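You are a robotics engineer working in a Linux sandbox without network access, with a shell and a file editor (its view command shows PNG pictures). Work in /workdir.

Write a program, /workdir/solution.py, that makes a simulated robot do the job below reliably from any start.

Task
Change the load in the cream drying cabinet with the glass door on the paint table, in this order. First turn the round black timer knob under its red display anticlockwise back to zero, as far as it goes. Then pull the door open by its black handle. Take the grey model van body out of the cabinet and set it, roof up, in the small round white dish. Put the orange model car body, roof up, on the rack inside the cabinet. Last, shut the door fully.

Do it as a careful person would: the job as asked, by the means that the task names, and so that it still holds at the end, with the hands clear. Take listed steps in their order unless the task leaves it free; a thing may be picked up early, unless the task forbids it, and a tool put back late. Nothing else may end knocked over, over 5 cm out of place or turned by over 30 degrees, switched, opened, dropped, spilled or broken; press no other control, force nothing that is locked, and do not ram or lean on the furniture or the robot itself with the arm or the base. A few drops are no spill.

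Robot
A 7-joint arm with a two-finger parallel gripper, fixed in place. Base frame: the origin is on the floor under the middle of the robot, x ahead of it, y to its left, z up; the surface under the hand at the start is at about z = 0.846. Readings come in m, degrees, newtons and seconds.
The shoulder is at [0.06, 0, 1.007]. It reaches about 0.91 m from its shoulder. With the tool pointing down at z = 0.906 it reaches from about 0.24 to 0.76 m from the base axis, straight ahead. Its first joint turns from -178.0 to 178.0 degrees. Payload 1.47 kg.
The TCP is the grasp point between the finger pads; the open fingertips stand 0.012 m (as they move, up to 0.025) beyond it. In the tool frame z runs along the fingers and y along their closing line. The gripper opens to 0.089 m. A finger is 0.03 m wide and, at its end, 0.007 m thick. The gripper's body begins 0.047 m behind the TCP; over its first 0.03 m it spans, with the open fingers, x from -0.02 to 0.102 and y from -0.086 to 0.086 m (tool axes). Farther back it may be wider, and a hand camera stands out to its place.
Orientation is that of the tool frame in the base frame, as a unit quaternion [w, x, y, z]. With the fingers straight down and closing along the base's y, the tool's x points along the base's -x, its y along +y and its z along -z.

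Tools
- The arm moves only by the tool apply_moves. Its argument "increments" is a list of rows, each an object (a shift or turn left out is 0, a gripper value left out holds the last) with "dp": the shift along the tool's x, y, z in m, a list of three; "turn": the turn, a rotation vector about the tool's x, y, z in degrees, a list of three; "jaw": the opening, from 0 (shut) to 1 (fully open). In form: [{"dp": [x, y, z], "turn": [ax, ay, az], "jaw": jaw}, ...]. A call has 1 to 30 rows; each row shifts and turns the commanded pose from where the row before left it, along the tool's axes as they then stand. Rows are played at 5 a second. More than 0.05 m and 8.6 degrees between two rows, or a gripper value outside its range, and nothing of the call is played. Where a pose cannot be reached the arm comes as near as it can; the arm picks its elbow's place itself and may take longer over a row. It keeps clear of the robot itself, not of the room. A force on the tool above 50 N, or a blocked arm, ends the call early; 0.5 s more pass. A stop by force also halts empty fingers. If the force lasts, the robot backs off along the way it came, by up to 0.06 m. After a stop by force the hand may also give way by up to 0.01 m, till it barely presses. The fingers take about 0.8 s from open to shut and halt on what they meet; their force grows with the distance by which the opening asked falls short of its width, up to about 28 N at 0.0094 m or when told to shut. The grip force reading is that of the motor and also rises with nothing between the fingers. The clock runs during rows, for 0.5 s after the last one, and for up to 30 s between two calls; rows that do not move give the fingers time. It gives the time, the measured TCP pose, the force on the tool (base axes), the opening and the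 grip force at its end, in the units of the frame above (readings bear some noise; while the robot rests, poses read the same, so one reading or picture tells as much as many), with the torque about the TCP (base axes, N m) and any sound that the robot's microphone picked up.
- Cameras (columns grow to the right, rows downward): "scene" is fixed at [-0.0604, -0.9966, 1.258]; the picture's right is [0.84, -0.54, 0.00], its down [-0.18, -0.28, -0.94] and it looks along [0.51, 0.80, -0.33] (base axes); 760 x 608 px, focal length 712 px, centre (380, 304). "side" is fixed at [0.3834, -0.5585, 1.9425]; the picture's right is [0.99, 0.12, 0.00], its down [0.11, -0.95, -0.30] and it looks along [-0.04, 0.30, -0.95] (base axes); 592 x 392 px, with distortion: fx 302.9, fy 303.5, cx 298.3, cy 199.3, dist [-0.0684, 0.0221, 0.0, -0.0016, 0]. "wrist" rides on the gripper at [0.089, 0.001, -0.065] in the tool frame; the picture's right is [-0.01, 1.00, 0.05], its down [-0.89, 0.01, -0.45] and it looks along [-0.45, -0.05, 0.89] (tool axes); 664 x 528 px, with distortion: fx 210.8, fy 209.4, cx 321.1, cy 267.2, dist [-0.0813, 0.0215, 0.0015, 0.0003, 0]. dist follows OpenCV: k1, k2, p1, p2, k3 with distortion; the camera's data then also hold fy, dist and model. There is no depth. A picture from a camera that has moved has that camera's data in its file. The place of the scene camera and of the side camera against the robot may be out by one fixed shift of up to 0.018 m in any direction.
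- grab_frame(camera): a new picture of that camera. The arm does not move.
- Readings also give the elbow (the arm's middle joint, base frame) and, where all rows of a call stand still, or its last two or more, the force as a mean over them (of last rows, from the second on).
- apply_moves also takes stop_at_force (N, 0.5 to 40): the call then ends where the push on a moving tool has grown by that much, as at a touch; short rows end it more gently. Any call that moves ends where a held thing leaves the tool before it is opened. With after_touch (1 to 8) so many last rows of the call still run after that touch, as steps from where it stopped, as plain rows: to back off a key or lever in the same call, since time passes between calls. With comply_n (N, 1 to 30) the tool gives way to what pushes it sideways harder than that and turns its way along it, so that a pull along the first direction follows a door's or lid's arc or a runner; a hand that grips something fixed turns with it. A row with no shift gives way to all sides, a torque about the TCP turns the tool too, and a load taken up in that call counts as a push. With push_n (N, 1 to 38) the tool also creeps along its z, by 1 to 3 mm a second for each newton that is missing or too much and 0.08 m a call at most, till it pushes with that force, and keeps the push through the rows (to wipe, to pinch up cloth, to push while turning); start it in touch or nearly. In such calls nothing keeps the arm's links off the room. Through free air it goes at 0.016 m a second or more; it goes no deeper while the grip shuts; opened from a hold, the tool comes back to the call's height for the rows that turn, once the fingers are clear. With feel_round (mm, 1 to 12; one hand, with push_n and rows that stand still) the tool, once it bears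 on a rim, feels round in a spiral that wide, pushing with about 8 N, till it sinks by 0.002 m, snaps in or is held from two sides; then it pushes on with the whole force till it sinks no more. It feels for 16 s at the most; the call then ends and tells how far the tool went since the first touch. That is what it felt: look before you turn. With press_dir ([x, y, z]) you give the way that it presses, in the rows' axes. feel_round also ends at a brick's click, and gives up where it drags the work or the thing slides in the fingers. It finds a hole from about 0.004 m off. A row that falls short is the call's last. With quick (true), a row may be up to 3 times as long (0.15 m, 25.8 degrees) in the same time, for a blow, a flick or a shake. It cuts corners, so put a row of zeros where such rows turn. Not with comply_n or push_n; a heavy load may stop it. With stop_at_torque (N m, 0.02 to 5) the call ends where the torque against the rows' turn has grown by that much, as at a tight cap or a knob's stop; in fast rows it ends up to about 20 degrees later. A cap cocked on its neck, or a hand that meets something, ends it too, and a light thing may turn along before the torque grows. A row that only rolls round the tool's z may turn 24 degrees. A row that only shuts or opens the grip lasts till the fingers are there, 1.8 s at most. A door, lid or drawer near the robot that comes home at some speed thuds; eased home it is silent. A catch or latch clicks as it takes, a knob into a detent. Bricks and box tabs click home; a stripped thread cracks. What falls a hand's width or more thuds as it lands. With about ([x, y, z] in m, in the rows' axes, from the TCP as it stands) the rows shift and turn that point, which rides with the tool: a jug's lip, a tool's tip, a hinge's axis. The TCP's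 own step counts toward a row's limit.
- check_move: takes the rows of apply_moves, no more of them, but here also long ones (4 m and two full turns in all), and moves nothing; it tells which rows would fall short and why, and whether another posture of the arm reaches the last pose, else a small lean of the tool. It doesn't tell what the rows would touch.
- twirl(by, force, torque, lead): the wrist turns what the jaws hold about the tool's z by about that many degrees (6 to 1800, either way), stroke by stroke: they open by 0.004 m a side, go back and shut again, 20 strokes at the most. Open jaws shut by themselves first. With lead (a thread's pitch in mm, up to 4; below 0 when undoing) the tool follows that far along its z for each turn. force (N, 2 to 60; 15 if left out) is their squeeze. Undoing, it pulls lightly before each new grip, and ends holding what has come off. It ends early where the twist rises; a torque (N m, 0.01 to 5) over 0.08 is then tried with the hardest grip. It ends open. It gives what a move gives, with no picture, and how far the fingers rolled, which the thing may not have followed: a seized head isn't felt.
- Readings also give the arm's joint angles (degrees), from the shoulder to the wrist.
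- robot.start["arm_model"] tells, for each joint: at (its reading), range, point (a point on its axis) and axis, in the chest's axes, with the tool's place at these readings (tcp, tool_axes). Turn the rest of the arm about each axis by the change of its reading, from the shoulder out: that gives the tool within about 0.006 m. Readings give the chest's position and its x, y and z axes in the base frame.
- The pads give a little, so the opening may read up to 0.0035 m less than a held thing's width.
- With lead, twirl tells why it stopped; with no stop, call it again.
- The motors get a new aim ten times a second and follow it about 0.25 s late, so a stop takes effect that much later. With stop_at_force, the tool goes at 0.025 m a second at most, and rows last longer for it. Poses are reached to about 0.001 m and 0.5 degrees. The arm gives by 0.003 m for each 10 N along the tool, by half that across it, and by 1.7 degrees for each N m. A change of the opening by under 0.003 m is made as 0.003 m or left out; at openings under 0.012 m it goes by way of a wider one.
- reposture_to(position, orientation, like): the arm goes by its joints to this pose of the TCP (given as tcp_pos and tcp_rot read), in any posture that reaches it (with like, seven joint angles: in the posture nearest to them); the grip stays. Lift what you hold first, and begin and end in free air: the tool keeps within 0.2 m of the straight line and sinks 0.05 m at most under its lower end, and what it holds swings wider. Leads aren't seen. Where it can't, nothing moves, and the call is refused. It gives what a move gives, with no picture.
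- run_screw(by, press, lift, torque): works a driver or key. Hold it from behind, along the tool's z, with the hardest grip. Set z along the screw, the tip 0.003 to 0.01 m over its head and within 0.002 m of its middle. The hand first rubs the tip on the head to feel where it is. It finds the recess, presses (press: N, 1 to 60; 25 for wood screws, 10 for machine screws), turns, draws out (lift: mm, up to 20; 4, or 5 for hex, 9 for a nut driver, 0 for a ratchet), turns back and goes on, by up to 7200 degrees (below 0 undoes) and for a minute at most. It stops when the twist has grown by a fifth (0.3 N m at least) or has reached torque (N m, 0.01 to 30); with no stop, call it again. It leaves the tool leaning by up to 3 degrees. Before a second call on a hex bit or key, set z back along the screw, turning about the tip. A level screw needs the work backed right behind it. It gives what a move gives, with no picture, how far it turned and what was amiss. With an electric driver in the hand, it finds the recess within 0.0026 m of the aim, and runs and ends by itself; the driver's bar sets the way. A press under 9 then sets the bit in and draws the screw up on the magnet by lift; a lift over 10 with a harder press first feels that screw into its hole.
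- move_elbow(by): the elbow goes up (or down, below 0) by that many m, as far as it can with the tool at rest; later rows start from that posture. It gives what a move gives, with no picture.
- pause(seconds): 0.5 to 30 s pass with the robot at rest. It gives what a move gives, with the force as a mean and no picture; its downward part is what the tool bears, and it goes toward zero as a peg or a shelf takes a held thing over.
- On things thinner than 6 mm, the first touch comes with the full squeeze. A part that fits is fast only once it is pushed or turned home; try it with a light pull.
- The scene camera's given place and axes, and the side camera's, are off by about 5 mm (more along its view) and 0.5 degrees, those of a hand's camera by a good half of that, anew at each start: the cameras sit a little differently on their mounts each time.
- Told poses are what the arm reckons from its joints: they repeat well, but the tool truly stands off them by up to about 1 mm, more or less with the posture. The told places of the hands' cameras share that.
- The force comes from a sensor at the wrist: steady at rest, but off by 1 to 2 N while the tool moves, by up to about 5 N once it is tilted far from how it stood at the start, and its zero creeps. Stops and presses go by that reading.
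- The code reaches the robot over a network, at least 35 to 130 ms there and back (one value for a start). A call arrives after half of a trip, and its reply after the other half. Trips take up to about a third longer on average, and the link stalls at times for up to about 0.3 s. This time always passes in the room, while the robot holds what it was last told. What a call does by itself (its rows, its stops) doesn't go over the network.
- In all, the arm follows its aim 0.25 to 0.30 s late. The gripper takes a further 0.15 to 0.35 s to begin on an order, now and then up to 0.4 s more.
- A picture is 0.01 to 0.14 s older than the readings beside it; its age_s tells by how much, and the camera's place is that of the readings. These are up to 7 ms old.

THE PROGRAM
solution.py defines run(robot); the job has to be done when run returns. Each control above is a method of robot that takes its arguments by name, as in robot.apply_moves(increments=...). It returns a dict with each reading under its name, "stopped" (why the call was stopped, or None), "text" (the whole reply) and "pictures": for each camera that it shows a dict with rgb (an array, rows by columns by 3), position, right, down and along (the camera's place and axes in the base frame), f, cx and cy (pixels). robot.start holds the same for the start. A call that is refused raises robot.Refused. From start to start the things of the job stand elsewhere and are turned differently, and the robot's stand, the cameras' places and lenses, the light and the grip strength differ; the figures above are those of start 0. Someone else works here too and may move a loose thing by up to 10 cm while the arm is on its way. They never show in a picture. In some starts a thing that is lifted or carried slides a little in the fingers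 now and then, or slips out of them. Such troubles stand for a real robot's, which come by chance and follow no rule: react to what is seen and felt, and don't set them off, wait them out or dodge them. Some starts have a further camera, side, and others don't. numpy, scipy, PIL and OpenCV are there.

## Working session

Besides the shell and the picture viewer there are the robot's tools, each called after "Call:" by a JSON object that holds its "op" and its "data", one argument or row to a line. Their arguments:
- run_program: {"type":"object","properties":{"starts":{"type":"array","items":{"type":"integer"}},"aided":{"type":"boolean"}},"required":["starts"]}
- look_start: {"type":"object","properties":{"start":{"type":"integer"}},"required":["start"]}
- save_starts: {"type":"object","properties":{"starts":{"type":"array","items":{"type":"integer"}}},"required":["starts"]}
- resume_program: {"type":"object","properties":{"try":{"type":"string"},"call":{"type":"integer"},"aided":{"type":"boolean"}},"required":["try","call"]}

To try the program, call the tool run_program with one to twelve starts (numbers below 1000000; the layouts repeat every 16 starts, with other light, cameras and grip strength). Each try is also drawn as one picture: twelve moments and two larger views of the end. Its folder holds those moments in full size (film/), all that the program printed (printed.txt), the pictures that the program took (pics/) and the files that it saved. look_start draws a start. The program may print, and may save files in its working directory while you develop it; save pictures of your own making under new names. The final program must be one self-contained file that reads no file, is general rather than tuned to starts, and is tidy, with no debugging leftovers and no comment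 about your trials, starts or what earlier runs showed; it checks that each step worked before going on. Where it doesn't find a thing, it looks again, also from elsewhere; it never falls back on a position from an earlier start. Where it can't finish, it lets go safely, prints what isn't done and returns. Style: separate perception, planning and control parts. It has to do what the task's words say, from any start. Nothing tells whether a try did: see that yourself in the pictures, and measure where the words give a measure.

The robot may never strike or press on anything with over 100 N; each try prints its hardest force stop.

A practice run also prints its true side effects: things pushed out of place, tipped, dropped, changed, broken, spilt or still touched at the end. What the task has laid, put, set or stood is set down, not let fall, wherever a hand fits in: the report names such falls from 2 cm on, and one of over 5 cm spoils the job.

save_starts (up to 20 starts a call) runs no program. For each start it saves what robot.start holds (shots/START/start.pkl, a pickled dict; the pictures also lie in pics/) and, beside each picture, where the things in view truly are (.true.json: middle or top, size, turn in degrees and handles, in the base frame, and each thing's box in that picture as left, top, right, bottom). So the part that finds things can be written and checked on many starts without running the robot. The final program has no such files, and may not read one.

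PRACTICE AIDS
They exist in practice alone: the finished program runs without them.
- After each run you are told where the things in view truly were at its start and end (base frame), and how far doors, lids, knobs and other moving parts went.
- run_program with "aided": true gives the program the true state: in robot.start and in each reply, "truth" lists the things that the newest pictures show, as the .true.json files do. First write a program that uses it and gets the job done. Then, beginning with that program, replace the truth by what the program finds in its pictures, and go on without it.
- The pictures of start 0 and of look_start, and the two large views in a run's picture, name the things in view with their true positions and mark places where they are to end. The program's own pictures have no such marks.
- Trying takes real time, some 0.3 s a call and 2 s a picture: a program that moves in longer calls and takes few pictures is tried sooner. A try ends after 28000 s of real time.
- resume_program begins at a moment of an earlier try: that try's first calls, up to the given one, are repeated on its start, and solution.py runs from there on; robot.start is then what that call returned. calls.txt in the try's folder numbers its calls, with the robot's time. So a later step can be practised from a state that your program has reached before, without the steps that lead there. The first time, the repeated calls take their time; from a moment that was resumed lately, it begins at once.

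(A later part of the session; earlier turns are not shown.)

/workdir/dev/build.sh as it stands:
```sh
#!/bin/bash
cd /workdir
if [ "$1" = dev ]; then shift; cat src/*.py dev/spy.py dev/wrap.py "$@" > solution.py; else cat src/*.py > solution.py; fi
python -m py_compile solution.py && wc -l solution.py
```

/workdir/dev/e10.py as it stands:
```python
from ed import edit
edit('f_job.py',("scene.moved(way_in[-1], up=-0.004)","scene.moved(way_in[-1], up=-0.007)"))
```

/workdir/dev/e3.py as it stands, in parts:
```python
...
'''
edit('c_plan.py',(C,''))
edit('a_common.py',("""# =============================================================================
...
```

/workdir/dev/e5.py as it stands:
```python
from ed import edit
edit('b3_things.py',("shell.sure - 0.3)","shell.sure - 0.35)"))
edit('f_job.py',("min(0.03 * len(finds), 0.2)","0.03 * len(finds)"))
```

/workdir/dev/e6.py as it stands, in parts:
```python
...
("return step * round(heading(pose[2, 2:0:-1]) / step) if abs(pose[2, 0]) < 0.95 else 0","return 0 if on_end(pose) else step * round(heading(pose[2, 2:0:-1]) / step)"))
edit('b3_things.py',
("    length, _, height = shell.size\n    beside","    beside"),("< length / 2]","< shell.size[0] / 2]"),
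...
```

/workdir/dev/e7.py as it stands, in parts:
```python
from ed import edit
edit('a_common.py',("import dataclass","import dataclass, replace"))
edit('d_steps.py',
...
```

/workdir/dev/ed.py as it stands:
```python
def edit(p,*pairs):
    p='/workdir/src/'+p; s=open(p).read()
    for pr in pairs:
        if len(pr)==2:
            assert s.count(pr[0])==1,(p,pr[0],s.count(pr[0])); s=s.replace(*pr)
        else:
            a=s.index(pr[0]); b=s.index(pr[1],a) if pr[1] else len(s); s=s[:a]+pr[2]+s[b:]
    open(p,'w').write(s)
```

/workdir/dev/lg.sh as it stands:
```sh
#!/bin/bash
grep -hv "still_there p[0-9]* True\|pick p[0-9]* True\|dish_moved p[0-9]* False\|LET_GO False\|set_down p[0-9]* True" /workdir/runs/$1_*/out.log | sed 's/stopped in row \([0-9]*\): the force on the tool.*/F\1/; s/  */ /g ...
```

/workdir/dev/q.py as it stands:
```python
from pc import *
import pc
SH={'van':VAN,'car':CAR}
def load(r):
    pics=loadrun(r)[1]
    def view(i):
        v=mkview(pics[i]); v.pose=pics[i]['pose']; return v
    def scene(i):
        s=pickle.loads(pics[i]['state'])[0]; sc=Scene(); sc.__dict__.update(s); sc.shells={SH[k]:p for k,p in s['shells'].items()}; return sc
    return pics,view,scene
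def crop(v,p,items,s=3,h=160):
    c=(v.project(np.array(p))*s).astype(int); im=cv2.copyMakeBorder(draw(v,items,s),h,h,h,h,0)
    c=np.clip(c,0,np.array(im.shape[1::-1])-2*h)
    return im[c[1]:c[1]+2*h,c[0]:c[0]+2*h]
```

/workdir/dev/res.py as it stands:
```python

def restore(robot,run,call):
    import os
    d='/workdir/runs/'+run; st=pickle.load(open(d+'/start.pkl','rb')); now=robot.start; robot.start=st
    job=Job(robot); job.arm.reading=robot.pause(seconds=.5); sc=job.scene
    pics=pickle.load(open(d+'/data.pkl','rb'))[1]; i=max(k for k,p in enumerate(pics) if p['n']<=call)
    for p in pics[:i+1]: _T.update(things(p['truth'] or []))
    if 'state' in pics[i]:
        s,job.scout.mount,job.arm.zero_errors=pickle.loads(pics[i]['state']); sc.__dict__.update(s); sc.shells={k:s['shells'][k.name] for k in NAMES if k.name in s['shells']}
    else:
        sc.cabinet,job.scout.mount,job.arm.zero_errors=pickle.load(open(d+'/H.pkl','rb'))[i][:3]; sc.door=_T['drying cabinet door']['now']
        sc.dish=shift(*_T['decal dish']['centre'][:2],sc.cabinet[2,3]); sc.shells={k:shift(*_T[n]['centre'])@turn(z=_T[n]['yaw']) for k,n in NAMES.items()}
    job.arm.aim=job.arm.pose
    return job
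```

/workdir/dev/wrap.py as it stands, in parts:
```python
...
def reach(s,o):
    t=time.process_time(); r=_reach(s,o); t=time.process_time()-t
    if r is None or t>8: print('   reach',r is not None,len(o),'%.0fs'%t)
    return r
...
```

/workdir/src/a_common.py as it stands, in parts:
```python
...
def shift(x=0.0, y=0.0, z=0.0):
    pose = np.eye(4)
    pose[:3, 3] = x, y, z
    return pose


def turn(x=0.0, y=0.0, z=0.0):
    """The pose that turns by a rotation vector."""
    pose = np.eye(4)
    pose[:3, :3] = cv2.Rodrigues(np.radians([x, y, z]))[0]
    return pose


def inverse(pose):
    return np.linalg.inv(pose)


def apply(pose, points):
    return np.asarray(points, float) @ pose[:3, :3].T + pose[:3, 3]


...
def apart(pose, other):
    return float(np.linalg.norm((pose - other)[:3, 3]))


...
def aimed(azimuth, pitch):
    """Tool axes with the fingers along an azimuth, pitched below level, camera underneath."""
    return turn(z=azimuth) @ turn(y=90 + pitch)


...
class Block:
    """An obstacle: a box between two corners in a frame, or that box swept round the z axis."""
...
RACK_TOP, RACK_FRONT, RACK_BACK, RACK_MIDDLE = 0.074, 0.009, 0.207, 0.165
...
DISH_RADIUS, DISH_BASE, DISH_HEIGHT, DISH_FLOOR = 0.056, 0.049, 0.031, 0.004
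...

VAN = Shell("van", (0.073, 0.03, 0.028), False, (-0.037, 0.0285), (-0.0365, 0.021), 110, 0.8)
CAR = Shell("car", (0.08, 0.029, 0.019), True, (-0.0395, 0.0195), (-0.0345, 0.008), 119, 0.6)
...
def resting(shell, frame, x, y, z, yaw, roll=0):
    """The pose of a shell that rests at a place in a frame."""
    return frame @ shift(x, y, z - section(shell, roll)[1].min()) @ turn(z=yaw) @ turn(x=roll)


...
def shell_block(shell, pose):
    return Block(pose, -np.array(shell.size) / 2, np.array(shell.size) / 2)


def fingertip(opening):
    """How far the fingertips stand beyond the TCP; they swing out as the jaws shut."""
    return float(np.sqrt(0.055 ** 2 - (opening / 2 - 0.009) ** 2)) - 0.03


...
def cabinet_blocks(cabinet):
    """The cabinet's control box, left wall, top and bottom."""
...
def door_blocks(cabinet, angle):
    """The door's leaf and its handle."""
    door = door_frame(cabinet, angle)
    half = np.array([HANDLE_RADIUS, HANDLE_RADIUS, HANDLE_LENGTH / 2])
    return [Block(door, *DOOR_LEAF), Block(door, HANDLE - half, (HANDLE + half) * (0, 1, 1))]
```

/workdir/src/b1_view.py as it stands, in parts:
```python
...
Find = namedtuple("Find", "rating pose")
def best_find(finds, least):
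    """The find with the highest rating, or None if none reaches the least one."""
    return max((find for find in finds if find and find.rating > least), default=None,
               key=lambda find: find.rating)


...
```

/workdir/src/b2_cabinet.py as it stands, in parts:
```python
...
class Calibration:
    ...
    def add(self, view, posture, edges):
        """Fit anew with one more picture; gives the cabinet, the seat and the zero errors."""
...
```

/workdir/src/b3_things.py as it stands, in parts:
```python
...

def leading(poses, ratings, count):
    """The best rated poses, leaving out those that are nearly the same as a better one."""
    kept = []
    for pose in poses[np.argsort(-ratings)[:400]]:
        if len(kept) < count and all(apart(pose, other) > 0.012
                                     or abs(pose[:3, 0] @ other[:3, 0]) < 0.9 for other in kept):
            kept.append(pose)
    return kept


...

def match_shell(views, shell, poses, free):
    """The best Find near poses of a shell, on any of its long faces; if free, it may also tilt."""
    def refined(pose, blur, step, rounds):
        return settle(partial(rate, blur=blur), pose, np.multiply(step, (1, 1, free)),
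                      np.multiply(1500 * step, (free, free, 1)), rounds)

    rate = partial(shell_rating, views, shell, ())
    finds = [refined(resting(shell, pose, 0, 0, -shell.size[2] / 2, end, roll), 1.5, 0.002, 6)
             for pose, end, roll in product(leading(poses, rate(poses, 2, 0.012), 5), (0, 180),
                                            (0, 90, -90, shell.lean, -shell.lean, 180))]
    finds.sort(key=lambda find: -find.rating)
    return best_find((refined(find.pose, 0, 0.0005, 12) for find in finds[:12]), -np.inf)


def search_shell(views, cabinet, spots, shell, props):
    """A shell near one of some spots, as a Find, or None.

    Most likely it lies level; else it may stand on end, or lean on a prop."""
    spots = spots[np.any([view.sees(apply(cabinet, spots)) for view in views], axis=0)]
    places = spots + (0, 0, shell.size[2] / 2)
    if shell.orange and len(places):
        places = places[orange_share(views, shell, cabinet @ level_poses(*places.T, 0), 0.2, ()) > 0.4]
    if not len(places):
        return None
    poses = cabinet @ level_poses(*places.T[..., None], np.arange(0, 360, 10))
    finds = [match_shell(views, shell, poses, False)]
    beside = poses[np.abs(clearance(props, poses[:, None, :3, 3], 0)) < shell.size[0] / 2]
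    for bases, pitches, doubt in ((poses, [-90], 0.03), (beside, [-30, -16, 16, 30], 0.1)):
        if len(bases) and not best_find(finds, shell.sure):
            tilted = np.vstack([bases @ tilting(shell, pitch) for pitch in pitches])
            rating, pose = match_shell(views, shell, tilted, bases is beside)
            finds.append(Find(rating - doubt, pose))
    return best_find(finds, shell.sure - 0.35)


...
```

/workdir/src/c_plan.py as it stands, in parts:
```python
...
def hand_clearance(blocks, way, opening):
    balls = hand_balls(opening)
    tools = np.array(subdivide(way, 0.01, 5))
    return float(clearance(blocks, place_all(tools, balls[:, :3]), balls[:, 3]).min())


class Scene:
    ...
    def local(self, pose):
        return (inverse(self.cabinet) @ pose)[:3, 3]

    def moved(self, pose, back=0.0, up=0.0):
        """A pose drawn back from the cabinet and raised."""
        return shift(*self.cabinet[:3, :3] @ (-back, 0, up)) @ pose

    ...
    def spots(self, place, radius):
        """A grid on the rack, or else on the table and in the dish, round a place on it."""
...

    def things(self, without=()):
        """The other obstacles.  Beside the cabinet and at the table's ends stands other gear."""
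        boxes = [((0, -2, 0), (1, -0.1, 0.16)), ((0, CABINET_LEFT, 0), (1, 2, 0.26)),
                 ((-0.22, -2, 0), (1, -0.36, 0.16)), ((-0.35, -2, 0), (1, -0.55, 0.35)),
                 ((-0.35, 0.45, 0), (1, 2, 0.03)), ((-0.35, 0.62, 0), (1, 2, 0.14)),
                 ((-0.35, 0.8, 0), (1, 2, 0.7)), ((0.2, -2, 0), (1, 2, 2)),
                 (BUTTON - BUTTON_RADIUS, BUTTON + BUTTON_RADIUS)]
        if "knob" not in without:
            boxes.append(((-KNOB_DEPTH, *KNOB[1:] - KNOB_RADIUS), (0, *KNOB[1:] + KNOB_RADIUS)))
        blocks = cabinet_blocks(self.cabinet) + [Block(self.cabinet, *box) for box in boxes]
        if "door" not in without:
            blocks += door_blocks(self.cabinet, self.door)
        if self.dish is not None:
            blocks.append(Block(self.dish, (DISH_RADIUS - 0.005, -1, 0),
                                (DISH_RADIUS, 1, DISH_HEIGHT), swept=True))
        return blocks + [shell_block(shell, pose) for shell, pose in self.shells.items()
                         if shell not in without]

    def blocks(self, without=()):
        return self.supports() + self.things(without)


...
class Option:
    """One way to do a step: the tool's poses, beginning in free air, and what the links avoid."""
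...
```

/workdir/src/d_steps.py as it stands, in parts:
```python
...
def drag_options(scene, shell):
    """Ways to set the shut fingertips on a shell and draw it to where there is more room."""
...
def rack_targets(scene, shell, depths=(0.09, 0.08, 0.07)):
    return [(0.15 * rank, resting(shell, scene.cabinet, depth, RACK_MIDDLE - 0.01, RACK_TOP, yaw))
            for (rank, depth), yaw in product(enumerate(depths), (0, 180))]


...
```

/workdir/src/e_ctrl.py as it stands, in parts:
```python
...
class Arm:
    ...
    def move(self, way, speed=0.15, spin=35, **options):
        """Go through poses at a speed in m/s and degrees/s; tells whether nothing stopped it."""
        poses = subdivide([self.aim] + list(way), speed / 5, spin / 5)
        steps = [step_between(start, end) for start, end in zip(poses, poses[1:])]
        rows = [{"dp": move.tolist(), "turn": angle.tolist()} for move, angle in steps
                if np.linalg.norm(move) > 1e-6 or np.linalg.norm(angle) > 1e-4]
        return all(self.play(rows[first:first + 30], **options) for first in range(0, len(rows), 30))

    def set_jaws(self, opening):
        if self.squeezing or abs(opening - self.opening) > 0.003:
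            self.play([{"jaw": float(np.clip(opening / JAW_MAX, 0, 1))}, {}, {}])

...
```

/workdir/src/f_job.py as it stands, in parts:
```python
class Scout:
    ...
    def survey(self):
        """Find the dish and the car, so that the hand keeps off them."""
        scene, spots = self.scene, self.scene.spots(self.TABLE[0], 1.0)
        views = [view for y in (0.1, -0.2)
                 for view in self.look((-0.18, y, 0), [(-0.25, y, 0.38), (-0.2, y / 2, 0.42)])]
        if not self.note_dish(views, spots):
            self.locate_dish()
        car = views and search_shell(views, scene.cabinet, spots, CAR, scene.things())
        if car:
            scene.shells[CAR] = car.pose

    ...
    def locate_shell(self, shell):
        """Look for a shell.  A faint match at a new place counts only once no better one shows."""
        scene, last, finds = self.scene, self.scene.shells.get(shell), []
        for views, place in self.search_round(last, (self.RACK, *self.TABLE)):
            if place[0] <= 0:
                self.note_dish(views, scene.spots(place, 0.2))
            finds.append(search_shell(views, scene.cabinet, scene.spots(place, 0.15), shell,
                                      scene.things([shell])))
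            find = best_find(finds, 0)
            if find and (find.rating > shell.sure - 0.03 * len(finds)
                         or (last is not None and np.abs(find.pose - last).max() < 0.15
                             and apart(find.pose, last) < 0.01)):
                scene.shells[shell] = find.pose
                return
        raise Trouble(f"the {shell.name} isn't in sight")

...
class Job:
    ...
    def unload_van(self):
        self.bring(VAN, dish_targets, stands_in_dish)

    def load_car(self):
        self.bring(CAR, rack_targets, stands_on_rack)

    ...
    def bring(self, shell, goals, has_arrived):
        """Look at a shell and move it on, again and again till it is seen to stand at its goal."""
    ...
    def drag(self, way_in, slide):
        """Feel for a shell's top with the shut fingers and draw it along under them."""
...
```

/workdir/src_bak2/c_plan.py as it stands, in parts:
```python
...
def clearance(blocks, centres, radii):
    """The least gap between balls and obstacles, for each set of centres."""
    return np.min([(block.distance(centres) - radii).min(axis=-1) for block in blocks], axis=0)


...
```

```bash
cd /workdir/dev && cat > e11.py <<'E'
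from ed import edit
edit('c_plan.py',
("    def things(self","    def things(self",'''    def solids(self, without=()):
        """The things of the job."""
        blocks = cabinet_blocks(self.cabinet)
        if "door" not in without:
            blocks += door_blocks(self.cabinet, self.door)
        if self.dish is not None:
            blocks.append(Block(self.dish, (DISH_RADIUS - 0.005, -1, 0),
                                (DISH_RADIUS, 1, DISH_HEIGHT), swept=True))
        return blocks + [shell_block(shell, pose) for shell, pose in self.shells.items()
                         if shell not in without]

'''),
('"""The other obstacles.  Beside the cabinet and at the table\'s ends stands other gear."""','"""The solids, the controls, and the other gear beside the cabinet and at the table\'s ends."""'),
("        blocks = cabinet_blocks(self.cabinet) + [Block","    def blocks(self","        return self.solids(without) + [Block(self.cabinet, *box) for box in boxes]\n\n"))
edit('b3_things.py',
("def leading(","    return kept",'''def leading(poses, ratings, count, possible=lambda pose: True):
    """The best rated possible poses, leaving out those that are nearly the same as a better one."""
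    kept = []
    for pose in poses[np.argsort(-ratings)[:800]]:
        if len(kept) < count and all(apart(pose, other) > 0.012 or abs(pose[:, 0] @ other[:, 0]) < 0.9
                                     for other in kept) and possible(pose):
            kept.append(pose)
'''),
("def match_shell(views, shell, poses, free):","def match_shell(views, shell, solids, poses, free):"),
("    rate = partial(shell_rating, views, shell, ())\n","def search_shell",'''    def possible(pose):
        spine = np.outer(np.linspace(-0.4, 0.4, 7), (shell.size[0], 0, 0))
        return clearance(solids, apply(pose, spine), 0.003) > 0

    rate = partial(shell_rating, views, shell, ())
    rough = [refined(resting(shell, pose, 0, 0, -shell.size[2] / 2, end, roll), 1.5, 0.002, 6)
             for pose, end, roll in product(leading(poses, rate(poses, 2, 0.012), 5, possible),
                                            (0, 180), (0, 90, -90, shell.lean, -shell.lean, 180))]
    rough.sort(key=lambda find: -find.rating)
    fine = (refined(find.pose, 0, 0.0005, 12) for find in rough if possible(find.pose))
    return best_find(islice(fine, 12), 0) or Find(0.0, poses[0])


'''),
("spots, shell, props):","spots, shell, solids):"),("lean on a prop","lean on one of the solids"),
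("match_shell(views, shell, poses, False)","match_shell(views, shell, solids, poses, False)"),
("np.abs(clearance(props, poses[:, None, :3, 3], 0))","clearance(solids, poses[:, None, :3, 3], 0)"),
("match_shell(views, shell, tilted,","match_shell(views, shell, solids, tilted,"))
edit('f_job.py',("CAR, scene.things())","CAR, scene.solids())"),("scene.things([shell])))\n            find =","scene.solids([shell])))\n            find ="))
E
python e11.py; cat > q10.py <<'E'
from q import *
import pc
_m=match_shell
def ms(*a):
    f=_m(*a); O.append('%.2f(%s)'%(f.rating,' '.join('%.2f'%x for x in sc.local(f.pose)[:2])) if f.rating>.6 else '%.2f'%f.rating); R[-1].append(f.rating); return f
pc.match_shell=ms; R=[]
for r in sys.argv[1].split(','):
  pics,view,scene=load(r); i=0; seen=set()
  while i<len(pics)-1:
    if not (pics[i]['tag']=='locate_shell'==pics[i+1]['tag']): i+=1; continue
    sc=scene(i); V=[view(i),view(i+1)]; e=[sc.local(v.pose) for v in V]
    if abs(e[0][1]-e[1][1])>.2: i+=1; continue
    place=(.1,.165) if abs(e[0][1]-.08)<.003 else ((e[0][0]+e[1][0])/2+.06,(e[0][1]+e[1][1])/2)
    key=tuple(np.round(np.r_[place,e[0][2]]/.04)); T=things(pics[i]['truth'] or [])|things(pics[i+1]['truth'] or []); i+=2
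    if key in seen: continue
    seen.add(key); sp=sc.spots(place,.15)
    vs=[T['primed van body shell']['centre']] if 'primed van body shell' in T else [] if T else [scene(k).shells[VAN][:3,3] for k in range(i,min(i+8,len(pics))) if VAN in scene(k).shells]
    for c in vs: sp=sp[np.linalg.norm(apply(sc.cabinet,sp)[:,:2]-c[:2],axis=1)>.06]
    O=[]; R.append([]); t=time.time(); search_shell(V,sc.cabinet,sp,VAN,sc.solids([VAN]))
    if max(R[-1],default=0)>.6: print(r,i-2,np.round(place,2),*O,'%.0fs'%(time.time()-t),flush=True)
R=np.array([x for x in R if len(x)==3]); print(len(R),np.percentile(R,[50,90,100],axis=0).round(2).T.tolist())
E
(OMP_NUM_THREADS=1 timeout 570 python q10.py 024_start322,022_start324,018_start321 > f1.log &  OMP_NUM_THREADS=1 timeout 570 python q10.py 023_start329,018_start334,018_start328,017_start320,018_start335,018_start333,017_start327 > f2.log; wait); cat f1.log f2.log
```

```text
024_start322 57 [-0.15  0.25] 0.39 0.62(-0.26 0.33) 0.67(-0.29 0.31) 12s
024_start322 63 [-0.17  0.24] 0.48 0.47 0.75(-0.28 0.33) 13s
018_start321 27 [-0.15 -0.24] 0.41 0.42 0.60(-0.15 -0.17) 12s
29 [[0.37, 0.47, 0.55], [0.37, 0.47, 0.62], [0.45, 0.58, 0.75]]
018_start334 30 [-0.28  0.1 ] 0.58 0.44 0.66(-0.22 0.06) 12s
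37 [[0.32, 0.46, 0.58], [0.32, 0.45, 0.57], [0.4, 0.54, 0.66]]
```

```bash
cd /workdir/dev && cat > e12.py <<'E'
from ed import edit
edit('b3_things.py',("[-90], 0.03)","[-90], 0.04)"),("30], 0.1))","30], 0.16))"),("shell.sure - 0.35)","shell.sure - 0.3)"))
edit('a_common.py',("110, 0.8)","110, 0.76)"))
E
python e12.py; cat > r6.py <<'E'
def _run(robot):
    job=restore(robot,'018_start322',58); sc=job.scene
    sc.dish=sc.cabinet@shift(.06,.05)@inverse(sc.cabinet)@sc.dish
    job.unload_van()
    sd=job.set_down; n=[1]
    def low(shell,plan):
        if n[0]:
            n[0]=0; plan.entry=[sc.moved(p,up=-.012) for p in plan.entry]
        return sd(shell,plan)
    job.set_down=low; job.load_car()
E
cd ..; dev/build.sh dev dev/res.py dev/r6.py
```

```text
2087 solution.py
```

Call:
{"op": "resume_program", "data": {
  "try": "018_start322",
  "call": 58,
  "aided": true
}}

```text
start 322: the program ran to its end; ended at 347 s after 122 calls; force stops 0; side effects: none; picture: runs/025_start322/film.png
truly, at the start (base frame, m): drying cabinet timer middle [0.394, -0.51, 0.979], turned to 60.0 degrees (shut 0.0, open 100.0); drying cabinet door middle [0.485, -0.357, 0.984], turned to 19.3 degrees (shut 0.0, open 110.0); primed van body shell middle [0.524, -0.448, 0.947], turned -45.0 degrees; decal dish middle [0.063, -0.511, 0.874], turned -43.0 degrees; wagon body shell middle [0.337, -0.337, 0.868], turned 109.0 degrees; drying cabinet start button middle [0.387, -0.526, 0.909], slid to -0.0 (shut 0.0, open 0.002)
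truly, at the end (base frame, m): drying cabinet timer middle [0.394, -0.51, 0.979], turned to 0.1 degrees (shut 0.0, open 100.0); drying cabinet door middle [0.506, -0.206, 0.984], turned to 92.3 degrees (shut 0.0, open 110.0); primed van body shell middle [0.063, -0.51, 0.877], turned -65.0 degrees; decal dish middle [0.063, -0.511, 0.874], turned -43.0 degrees; wagon body shell middle [0.561, -0.456, 0.942], turned 136.0 degrees; drying cabinet rack top [0.581, -0.462, 0.933], turned -135.0 degrees; drying cabinet start button middle [0.387, -0.526, 0.909], slid to -0.0 (shut 0.0, open 0.002); drying cabinet middle [0.567, -0.505, 0.976], turned -135.0 degrees; drying cabinet cord middle [0.583, -0.698, 0.979]; tank relief valve middle [0.769, -0.191, 0.931], slid to -0.0 (shut 0.0, open 0.008); drying cabinet plug middle [0.593, -0.714, 1.159], turned -135.0 degrees; ultrasonic bath middle [0.299, -0.746, 0.931], turned -135.0 degrees; paint jar middle [0.703, -0.566, 1.306], turned -115.0 degrees; paint jar middle [0.672, -0.61, 1.306], turned -157.0 degrees; paint jar middle [0.59, -0.672, 1.306], turned -158.0 degrees; paint jar middle [0.634, -0.645, 1.306], turned -159.0 degrees
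truly, parts that move: drying cabinet timer turns from 0 (shut) to 100 (open) degrees: 60 at the start, 0.1 to 60 on the way, 0.1 at the end; drying cabinet door turns from 0 (shut) to 110 (open) degrees: 19.3 at the start, 19.3 to 92.3 on the way, 92.3 at the end; drying cabinet start button slides from 0 (shut) to 2 (open) mm: -0 at the start, -0 to -0 on the way, -0 at the end; tank relief valve slides from 0 (shut) to 8 (open) mm: -0 at the start, -0 to -0 on the way, -0 at the end; ultrasonic start button slides from 0 (shut) to 2 (open) mm: -0 at the start, -0 to -0 on the way, -0 at the end
cpu 34 pics 23 MB 338
```

```bash
cd /workdir && dev/lg.sh 025
```

```text
 r0.85 2;locate_shell p1 van [0.039 0.135 0.088] yaw 0 roll 0 up 1.00 ERR [-0.6 -0.4 0.2] 0 tilt 0
PICK #13 van pitch 41 w 0.03 cost 0.34 to [-0.185 -0.183 0.018]
dish_moved p4 True
replan p4 [-0.245 -0.232 0.018]
 #30 F15; r0.87 2;locate_shell p7 van [-0.245 -0.233 0.018] yaw -20 roll 0 up 1.00 ERR [-1.1 0.3 0.2] 0 tilt 0
 r0.93 2;locate_shell p9 car [-0.172 0.083 0.009] yaw 154 roll 0 up 1.00 ERR [-0.7 0.4 0.7] 0 tilt 0
 reach False 0 0s;PICK #58 car pitch 47 w 0.029 cost 0.48 to [0.033 0.155 0.084]
 #66 F10;set_down p11 False
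replan p11 [-0.15 0.05 0.009]
 #73 F15; r1.02 2;locate_shell p14 car [-0.15 0.05 0.009] yaw 179 roll 0 up 1.00 ERR [-0.1 -0.3 0.7] -0 tilt 0
 reach False 0 0s;PICK #84 car pitch 47 w 0.029 cost 0.34 to [0.027 0.155 0.084]
 #93 F12; r0.71 2;locate_shell p18 car [0.027 0.156 0.084] yaw -179 roll 0 up 1.00 ERR [-0.5 -0.6 0.7] 0 tilt 0
PICK #103 car pitch 30 w 0.029 cost 0.18 to [0.07 0.155 0.084]
 #113 F11; r0.7 2;locate_shell p22 car [0.071 0.155 0.084] yaw -180 roll 0 up 1.00 ERR [-0.4 -0.8 0.7] -1 tilt 0
```

```bash
cd /workdir/dev && cat > r7.py <<'E'
def _run(robot):
    job=restore(robot,'018_start322',58); sc=job.scene; a=job.arm
    job.scout.locate_shell(VAN); O=[]
    for roll in (0,180):
        way=[sc.cabinet@shift(u,.135,RACK_TOP+.004)@aimed(0,14)@shift(-.016,0,-fingertip(0))@turn(z=roll) for u in (-.06,-.01,.1,-.06)]
        g=hand_clearance(sc.blocks([VAN]),way,0.01); print(roll,g)
        if g>.001: O.append(Option(0,way,sc.blocks([VAN])))
    o=job.pilot.reach(O); a.set_jaws(.012); a.move(o.way[1:3],stop_at_force=5); a.move(o.way[3:],speed=.06)
    job.unload_van()
E
cd ..; dev/build.sh dev dev/res.py dev/r7.py
```

```text
2086 solution.py
```

Call:
{"op": "resume_program", "data": {
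  "try": "018_start322",
  "call": 58,
  "aided": true
}}

```text
start 322: the program crashed; ended at 115 s after 8 calls; force stops 0; side effects: none; picture: runs/026_start322/film.png
truly, at the start (base frame, m): drying cabinet timer middle [0.394, -0.51, 0.979], turned to 60.0 degrees (shut 0.0, open 100.0); drying cabinet door middle [0.485, -0.357, 0.984], turned to 19.3 degrees (shut 0.0, open 110.0); primed van body shell middle [0.524, -0.448, 0.947], turned -45.0 degrees; decal dish middle [0.063, -0.511, 0.874], turned -43.0 degrees; wagon body shell middle [0.337, -0.337, 0.868], turned 109.0 degrees; drying cabinet start button middle [0.387, -0.526, 0.909], slid to -0.0 (shut 0.0, open 0.002)
truly, at the end (base frame, m): drying cabinet timer middle [0.394, -0.51, 0.979], turned to 0.1 degrees (shut 0.0, open 100.0); drying cabinet door middle [0.506, -0.206, 0.984], turned to 92.3 degrees (shut 0.0, open 110.0); primed van body shell middle [0.524, -0.448, 0.947], turned -45.0 degrees; decal dish middle [0.063, -0.511, 0.874], turned -43.0 degrees; wagon body shell middle [0.337, -0.337, 0.868], turned 109.0 degrees; drying cabinet rack top [0.581, -0.462, 0.933], turned -135.0 degrees; drying cabinet start button middle [0.387, -0.526, 0.909], slid to -0.0 (shut 0.0, open 0.002); drying cabinet middle [0.567, -0.505, 0.976], turned -135.0 degrees; drying cabinet cord middle [0.583, -0.698, 0.979]; drying cabinet plug middle [0.593, -0.714, 1.159], turned -135.0 degrees; ultrasonic bath middle [0.299, -0.746, 0.931], turned -135.0 degrees; tank relief valve middle [0.769, -0.191, 0.931], slid to -0.0 (shut 0.0, open 0.008); ultrasonic start button middle [0.198, -0.724, 0.904], slid to -0.0 (shut 0.0, open 0.002); paint jar middle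 [0.59, -0.672, 1.306], turned -158.0 degrees; paint jar middle [0.703, -0.566, 1.306], turned -115.0 degrees
truly, parts that move: drying cabinet timer turns from 0 (shut) to 100 (open) degrees: 60 at the start, 0.1 to 60 on the way, 0.1 at the end; drying cabinet door turns from 0 (shut) to 110 (open) degrees: 19.3 at the start, 19.3 to 92.3 on the way, 92.3 at the end; drying cabinet start button slides from 0 (shut) to 2 (open) mm: -0 at the start, -0 to -0 on the way, -0 at the end; tank relief valve slides from 0 (shut) to 8 (open) mm: -0 at the start, -0 to -0 on the way, -0 at the end; ultrasonic start button slides from 0 (shut) to 2 (open) mm: -0 at the start, -0 to -0 on the way, -0 at the end
cpu 3 pics 2 MB 261
Traceback (most recent call last):
  File "solution.py", line 2062, in run
    try: _run(R)
         ~~~~^^^
  File "solution.py", line 2085, in _run
    o=job.pilot.reach(O); a.set_jaws(.012); a.move(o.way[1:3],stop_at_force=5); a.move(o.way[3:],speed=.06)
                                                   ^^^^^
AttributeError: 'NoneType' object has no attribute 'way'
```

```bash
cd /workdir && dev/lg.sh 026
```

```text
 r0.86 2;locate_shell p1 van [0.039 0.135 0.088] yaw 0 roll 0 up 1.00 ERR [-0.6 -0.4 0.2] 0 tilt 0
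0 -0.00212808437897871
180 -0.00864177873310314
 reach False 0 0s;
```

```bash
cd /workdir/dev && cat > r7.py <<'E'
def _run(robot):
    job=restore(robot,'018_start322',58); sc=job.scene; a=job.arm
    job.bring(VAN,lambda s,sh:rack_targets(s,sh,(.078,)),lambda s,sh:s.local(s.shells[sh])[0]>.06)
    p=sc.shells[VAN]; sc.shells[VAN]=sc.moved(p,-.06); O=drag_options(sc,VAN); sc.shells[VAN]=p
    o=job.pilot.reach([Option(x.cost,x.way[::-1],x.blocks,(x.way[::-1][:4],-x.details[1])) for x in O])
    job.drag(*o.details); job.unload_van()
E
cd ..; dev/build.sh dev dev/res.py dev/r7.py
```

```text
2083 solution.py
```

Call:
{"op": "resume_program", "data": {
  "try": "018_start322",
  "call": 58,
  "aided": true
}}

```text
start 322: the program ran to its end; ended at 378 s after 116 calls; force stops 0; side effects: none; picture: runs/027_start322/film.png
truly, at the start (base frame, m): drying cabinet timer middle [0.394, -0.51, 0.979], turned to 60.0 degrees (shut 0.0, open 100.0); drying cabinet door middle [0.485, -0.357, 0.984], turned to 19.3 degrees (shut 0.0, open 110.0); primed van body shell middle [0.524, -0.448, 0.947], turned -45.0 degrees; decal dish middle [0.063, -0.511, 0.874], turned -43.0 degrees; wagon body shell middle [0.337, -0.337, 0.868], turned 109.0 degrees; drying cabinet start button middle [0.387, -0.526, 0.909], slid to -0.0 (shut 0.0, open 0.002)
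truly, at the end (base frame, m): drying cabinet timer middle [0.394, -0.51, 0.979], turned to 0.1 degrees (shut 0.0, open 100.0); drying cabinet door middle [0.506, -0.206, 0.984], turned to 92.3 degrees (shut 0.0, open 110.0); primed van body shell middle [0.063, -0.511, 0.877], turned -65.0 degrees; decal dish middle [0.063, -0.511, 0.874], turned -43.0 degrees; wagon body shell middle [0.337, -0.337, 0.868], turned 109.0 degrees; drying cabinet rack top [0.581, -0.462, 0.933], turned -135.0 degrees; measuring jug middle [-0.054, -0.71, 0.931], turned -155.0 degrees; ultrasonic start button middle [0.198, -0.724, 0.904], slid to -0.0 (shut 0.0, open 0.002); drying cabinet start button middle [0.387, -0.526, 0.909], slid to -0.0 (shut 0.0, open 0.002); ultrasonic bath middle [0.299, -0.746, 0.931], turned -135.0 degrees
truly, parts that move: drying cabinet timer turns from 0 (shut) to 100 (open) degrees: 60 at the start, 0.1 to 60 on the way, 0.1 at the end; drying cabinet door turns from 0 (shut) to 110 (open) degrees: 19.3 at the start, 19.3 to 92.3 on the way, 92.3 at the end; drying cabinet start button slides from 0 (shut) to 2 (open) mm: -0 at the start, -0 to -0 on the way, -0 at the end; tank relief valve slides from 0 (shut) to 8 (open) mm: -0 at the start, -0 to -0 on the way, -0 at the end; ultrasonic start button slides from 0 (shut) to 2 (open) mm: -0 at the start, -0 to -0 on the way, -0 at the end
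cpu 51 pics 20 MB 351
```

```bash
cd /workdir && dev/lg.sh 027
```

```text
 r0.88 2;locate_shell p1 van [0.039 0.135 0.088] yaw 0 roll 0 up 1.00 ERR [-0.6 -0.4 0.2] 0 tilt 0
PICK #13 van pitch 30 w 0.03 cost 0.18 to [0.078 0.155 0.088]
 #23 F10; r0.93 2;locate_shell p5 van [0.078 0.154 0.088] yaw -1 roll 0 up 1.00 ERR [-1.7 -0.9 0.2] -1 tilt 0
DRAG [ 0.043 -0.042 -0. ]
 #36 F17; r0.95 2;locate_shell p7 van [0.138 0.154 0.088] yaw -0 roll 0 up 1.00 ERR [-0.7 -0.9 0.2] -0 tilt 0
 reach False 0 0s; reach False 0 0s;DRAG [-0.043 0.042 0. ]
 #49 F17; r0.95 2;locate_shell p9 van [0.078 0.154 0.088] yaw -1 roll 0 up 1.00 ERR [-0.8 -0.4 0.2] -0 tilt 0
 reach False 0 0s;PICK #61 van pitch 22 w 0.03 cost 0.00 to [0.04 0.155 0.088]
still_there p10 False [-0.8 -0.4 0.2] -0 tilt 0
pick p10 False
 r0.93 2;locate_shell p12 van [0.078 0.154 0.088] yaw -1 roll 0 up 1.00 ERR [-0.8 -0.4 0.2] -0 tilt 0
 reach False 0 0s;PICK #72 van pitch 22 w 0.03 cost 0.00 to [0.04 0.155 0.088]
 #78 F10; r0.97 2;locate_shell p14 van [0.04 0.155 0.088] yaw 0 roll 0 up 1.00 ERR [-1.3 -0.4 0.2] -0 tilt 0
PICK #90 van pitch 41 w 0.03 cost 0.34 to [-0.245 -0.233 0.018]
 #103 F14; r0.93 2;locate_shell p19 van [-0.245 -0.233 0.018] yaw -20 roll 0 up 1.00 ERR [-1.1 0.3 0.2] 0 tilt 0
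```

```bash
cd /workdir && rm -rf src_bak3 && cp -r src src_bak3
dev/build.sh && python - <<'E'
import ast,re,collections
s=open('/workdir/solution.py').read(); t=ast.parse(s)
words=collections.Counter()
for n in ast.walk(t):
    if isinstance(n,ast.Name) and isinstance(n.ctx,ast.Load): words[n.id]+=1
    if isinstance(n,ast.Attribute) and isinstance(n.ctx,ast.Load): words[n.attr]+=1
for n in ast.walk(t):
    names=[]
    if isinstance(n,(ast.FunctionDef,ast.ClassDef)): names=[n.name]
    if isinstance(n,ast.Name) and isinstance(n.ctx,ast.Store): names=[n.id]
    if isinstance(n,ast.Attribute) and isinstance(n.ctx,ast.Store): names=[n.attr]
    if isinstance(n,(ast.Import,ast.ImportFrom)): names=[a.asname or a.name for a in n.names]
    for x in names:
        if not words[x] and x not in('_','__init__'): print('unused',x,n.lineno)
    if isinstance(n,ast.FunctionDef):
        loads={m.id for m in ast.walk(n) if isinstance(m,ast.Name) and isinstance(m.ctx,ast.Load)}
        for x in {m.id for m in ast.walk(n) if isinstance(m,ast.Name) and isinstance(m.ctx,ast.Store)}|{a.arg for a in n.args.args}:
            if x not in loads and x not in ('_',): print('local',n.name,x)
print(collections.Counter(len(l) for l in s.split('\n') if len(l)>100))
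E
grep -n "#" solution.py | grep -v "=====" | cut -c1-140; awk 'length>100{print FILENAME":"FNR": "$0}' src/*.py | cut -c5-
```

```text
1980 solution.py
unused run 1961
Counter({101: 17, 102: 10, 103: 4, 104: 2, 106: 1})
25:# Geometry
122:# Shapes of the things
124:# The cabinet's frame has its origin on the table, under the knob and in the plane
125:# of the front; x points into the cabinet, y to the left and z up.  The door's frame
126:# has its origin on the table under the hinge, and the same axes when it is shut.
128:TABLE_HEIGHT = 0.846  # roughly; it only bounds the search for the cabinet
143:JAW_RELEASE = 0.012  # the jaws open by this much to let a shell go
153:    cabin: tuple  # x of the cabin's rear and front, under the windows
154:    roof: tuple  # x of the roof's rear and front
155:    lean: float  # the roll at which it lies on its side windows
156:    sure: float  # the rating from which a match in the pictures is beyond doubt
254:# Perception
366:# An outline is an array with one row for each short piece of a solid's edges: the piece's
367:# middle, the piece as a vector, and the normals of the two faces that meet along it.
368:# Where the normals' product is large, the edge is blunt and shows only against the background.
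774:# Planning
781:    FOLD_LIMIT = np.radians(162)  # beyond this the elbow or the wrist folds onto the arm
1175:    pick: np.ndarray  # the tool's pose as the jaws shut
1176:    held: np.ndarray  # the tool's pose in the shell's frame once they have
1379:        # From its roof it is rolled onto its side; from there so far that it settles upright.
1391:        # It is turned so that its roof faces away from the cabinet, to be laid down next.
1412:# Control
1422:        self.aim = self.pose  # the commanded pose, from which the next rows count
1732:# The job
1737:    TOUCH = 4.0  # N
1746:    # ---- the timer
1792:    # ---- the door
1853:    # ---- the shells
b1_view.py:38:     """A picture, scaled down to a focal length at most, and the model of the camera that took it."""
b1_view.py:68:             rim = np.cos(angles) * across + np.sin(angles) * unit(np.cross(centre - self.eye, across))
b1_view.py:130:             pieces += [(start + (end - start) * (n + 0.5) / count, (end - start) / count, side, other)
b1_view.py:142:     angles, radius = np.linspace(0, 2 * np.pi, count, endpoint=False), radius / np.cos(np.pi / count)
b1_view.py:196:     return total / np.maximum(weight, 0.3 * shown) * np.minimum(1, shown / (0.6 + 0.15 * len(views)))
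b2_cabinet.py:2:     box_outline((0, CABINET_RIGHT, CABINET_FOOT), (CABINET_DEPTH, CABINET_LEFT, CABINET_TOP), 0.015),
b2_cabinet.py:4:     panel_outline(DISPLAY[0], DISPLAY[1:] - DISPLAY_SIZE / 2, DISPLAY[1:] + DISPLAY_SIZE / 2, 0.005),
b2_cabinet.py:98:     profile = np.mean([sample(view.rgb, lines + k * along[:, None]) for k in (-1.5, 0, 1.5)], axis=0)
b2_cabinet.py:107:     """The values that make most misses small against a scale, and that are small against their spread."""
b2_cabinet.py:146:     return Edges(*map(np.vstack, zip(*parts))) if hits[-1].sum() > max(len(hits[0]) / 2, 60) else None
b3_things.py:12:             (length, tapered, -height), (length, tapered, belt - 0.0015), (length - 0.006, width, belt)]
b3_things.py:19:     cabin = loft(*([(rear, -y, z), (front, -y, z), (front, y, z), (rear, y, z)] for rear, front, y, z
b3_things.py:30:         if len(kept) < count and all(apart(pose, other) > 0.012 or abs(pose[:, 0] @ other[:, 0]) < 0.9
b3_things.py:91:         places = places[orange_share(views, shell, cabinet @ level_poses(*places.T, 0), 0.2, ()) > 0.4]
c_plan.py:126:         """The solids, the controls, and the other gear beside the cabinet and at the table's ends."""
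c_plan.py:273:         return self.clear_ways(scene, [[pose, scene.moved(pose, back), scene.moved(pose, back, rise)]
d_steps.py:12:     """Poses that put the hand camera at one of the eyes, the target in the free part of its view."""
d_steps.py:26:     beside = door_blocks(scene.cabinet, scene.door) + [Block(scene.cabinet, (-1,) * 3, (1, 1, 0.02))]
d_steps.py:207:     return delivery_options(scene, shell, starts(), [pair for pair in targets if elsewhere(pair[1])])
d_steps.py:256:     return [(0.1 * rank + abs(wrap(yaw, 180)) / 60, resting(shell, scene.cabinet, x, y, 0, yaw, roll))
d_steps.py:257:             for (rank, (x, y)), yaw, roll in product(enumerate(places[:3]), range(0, 360, 45), rolls)]
d_steps.py:280:         yield move(top_grips, [pair for pair in turned if pair[1][:, 2] @ scene.cabinet[:, 0] < 0.1])
e_ctrl.py:54:         return all(self.play(rows[first:first + 30], **options) for first in range(0, len(rows), 30))
e_ctrl.py:107:         """Go back to the beginning of an option, if the hand has left; tells whether it is there."""
e_ctrl.py:137:         ways = [[scene.moved(pose, up=0.05)], [pose @ shift(z=-0.05)], [scene.moved(pose, 0.04, 0.01)]]
e_ctrl.py:140:             ways = [[scene.moved(pose, up=up), scene.moved(pose, depth + 0.1, up)] for up in (0.005, 0)]
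f_job.py:36:             scene.cabinet, self.mount, arm.zero_errors = self.calibration.add(view, arm.posture, edges)
f_job.py:43:                 if self.pilot.reach(look_options(self.scene, self.lens, place(eyes), place(target)))]
f_job.py:138:         angle = search_door([self.glance()], scene.cabinet, max(-2, scene.door - 30), scene.door + 30)
f_job.py:158:         """Check a shell's place from close by, unless it was doubted there and found there again."""
f_job.py:169:         find = search_dish([self.glance()], scene.cabinet, scene.spots(scene.local(scene.dish), 0.13))
f_job.py:249:             home = self.swing_door([0] + [goal for goal in (25, 45, 65) if goal < self.scene.door - 5])
f_job.py:278:         """Lead the held handle round the hinge; at zero, ease the door home till its catch takes."""
f_job.py:390:                 and not arm.move([scene.moved(way_in[-1], up=-0.007)], speed=0.004, stop_at_force=3)):
```

```bash
cd /workdir && ls && awk 'length>100{print FILENAME":"FNR": "$0}' src/*.py && cat dev/build.sh && cat dev/ed.py
```

```text
__pycache__
dev
pics
runs
shots
solution.py
src
src_bak1
src_bak2
src_bak3
start0
view
src/b1_view.py:38:     """A picture, scaled down to a focal length at most, and the model of the camera that took it."""
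src/b1_view.py:68:             rim = np.cos(angles) * across + np.sin(angles) * unit(np.cross(centre - self.eye, across))
src/b1_view.py:130:             pieces += [(start + (end - start) * (n + 0.5) / count, (end - start) / count, side, other)
src/b1_view.py:142:     angles, radius = np.linspace(0, 2 * np.pi, count, endpoint=False), radius / np.cos(np.pi / count)
src/b1_view.py:196:     return total / np.maximum(weight, 0.3 * shown) * np.minimum(1, shown / (0.6 + 0.15 * len(views)))
src/b2_cabinet.py:2:     box_outline((0, CABINET_RIGHT, CABINET_FOOT), (CABINET_DEPTH, CABINET_LEFT, CABINET_TOP), 0.015),
src/b2_cabinet.py:4:     panel_outline(DISPLAY[0], DISPLAY[1:] - DISPLAY_SIZE / 2, DISPLAY[1:] + DISPLAY_SIZE / 2, 0.005),
src/b2_cabinet.py:98:     profile = np.mean([sample(view.rgb, lines + k * along[:, None]) for k in (-1.5, 0, 1.5)], axis=0)
src/b2_cabinet.py:107:     """The values that make most misses small against a scale, and that are small against their spread."""
src/b2_cabinet.py:146:     return Edges(*map(np.vstack, zip(*parts))) if hits[-1].sum() > max(len(hits[0]) / 2, 60) else None
src/b3_things.py:12:             (length, tapered, -height), (length, tapered, belt - 0.0015), (length - 0.006, width, belt)]
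src/b3_things.py:19:     cabin = loft(*([(rear, -y, z), (front, -y, z), (front, y, z), (rear, y, z)] for rear, front, y, z
src/b3_things.py:30:         if len(kept) < count and all(apart(pose, other) > 0.012 or abs(pose[:, 0] @ other[:, 0]) < 0.9
src/b3_things.py:91:         places = places[orange_share(views, shell, cabinet @ level_poses(*places.T, 0), 0.2, ()) > 0.4]
src/c_plan.py:126:         """The solids, the controls, and the other gear beside the cabinet and at the table's ends."""
src/c_plan.py:273:         return self.clear_ways(scene, [[pose, scene.moved(pose, back), scene.moved(pose, back, rise)]
src/d_steps.py:12:     """Poses that put the hand camera at one of the eyes, the target in the free part of its view."""
src/d_steps.py:26:     beside = door_blocks(scene.cabinet, scene.door) + [Block(scene.cabinet, (-1,) * 3, (1, 1, 0.02))]
src/d_steps.py:207:     return delivery_options(scene, shell, starts(), [pair for pair in targets if elsewhere(pair[1])])
src/d_steps.py:256:     return [(0.1 * rank + abs(wrap(yaw, 180)) / 60, resting(shell, scene.cabinet, x, y, 0, yaw, roll))
src/d_steps.py:257:             for (rank, (x, y)), yaw, roll in product(enumerate(places[:3]), range(0, 360, 45), rolls)]
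src/d_steps.py:280:         yield move(top_grips, [pair for pair in turned if pair[1][:, 2] @ scene.cabinet[:, 0] < 0.1])
src/e_ctrl.py:54:         return all(self.play(rows[first:first + 30], **options) for first in range(0, len(rows), 30))
src/e_ctrl.py:107:         """Go back to the beginning of an option, if the hand has left; tells whether it is there."""
src/e_ctrl.py:137:         ways = [[scene.moved(pose, up=0.05)], [pose @ shift(z=-0.05)], [scene.moved(pose, 0.04, 0.01)]]
src/e_ctrl.py:140:             ways = [[scene.moved(pose, up=up), scene.moved(pose, depth + 0.1, up)] for up in (0.005, 0)]
src/f_job.py:36:             scene.cabinet, self.mount, arm.zero_errors = self.calibration.add(view, arm.posture, edges)
src/f_job.py:43:                 if self.pilot.reach(look_options(self.scene, self.lens, place(eyes), place(target)))]
src/f_job.py:138:         angle = search_door([self.glance()], scene.cabinet, max(-2, scene.door - 30), scene.door + 30)
src/f_job.py:158:         """Check a shell's place from close by, unless it was doubted there and found there again."""
src/f_job.py:169:         find = search_dish([self.glance()], scene.cabinet, scene.spots(scene.local(scene.dish), 0.13))
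src/f_job.py:249:             home = self.swing_door([0] + [goal for goal in (25, 45, 65) if goal < self.scene.door - 5])
src/f_job.py:278:         """Lead the held handle round the hinge; at zero, ease the door home till its catch takes."""
src/f_job.py:390:                 and not arm.move([scene.moved(way_in[-1], up=-0.007)], speed=0.004, stop_at_force=3)):
#!/bin/bash
cd /workdir
if [ "$1" = dev ]; then shift; cat src/*.py dev/spy.py dev/wrap.py "$@" > solution.py; else cat src/*.py > solution.py; fi
python -m py_compile solution.py && wc -l solution.py
def edit(p,*pairs):
    p='/workdir/src/'+p; s=open(p).read()
    for pr in pairs:
        if len(pr)==2:
            assert s.count(pr[0])==1,(p,pr[0],s.count(pr[0])); s=s.replace(*pr)
        else:
            a=s.index(pr[0]); b=s.index(pr[1],a) if pr[1] else len(s); s=s[:a]+pr[2]+s[b:]
    open(p,'w').write(s)
```

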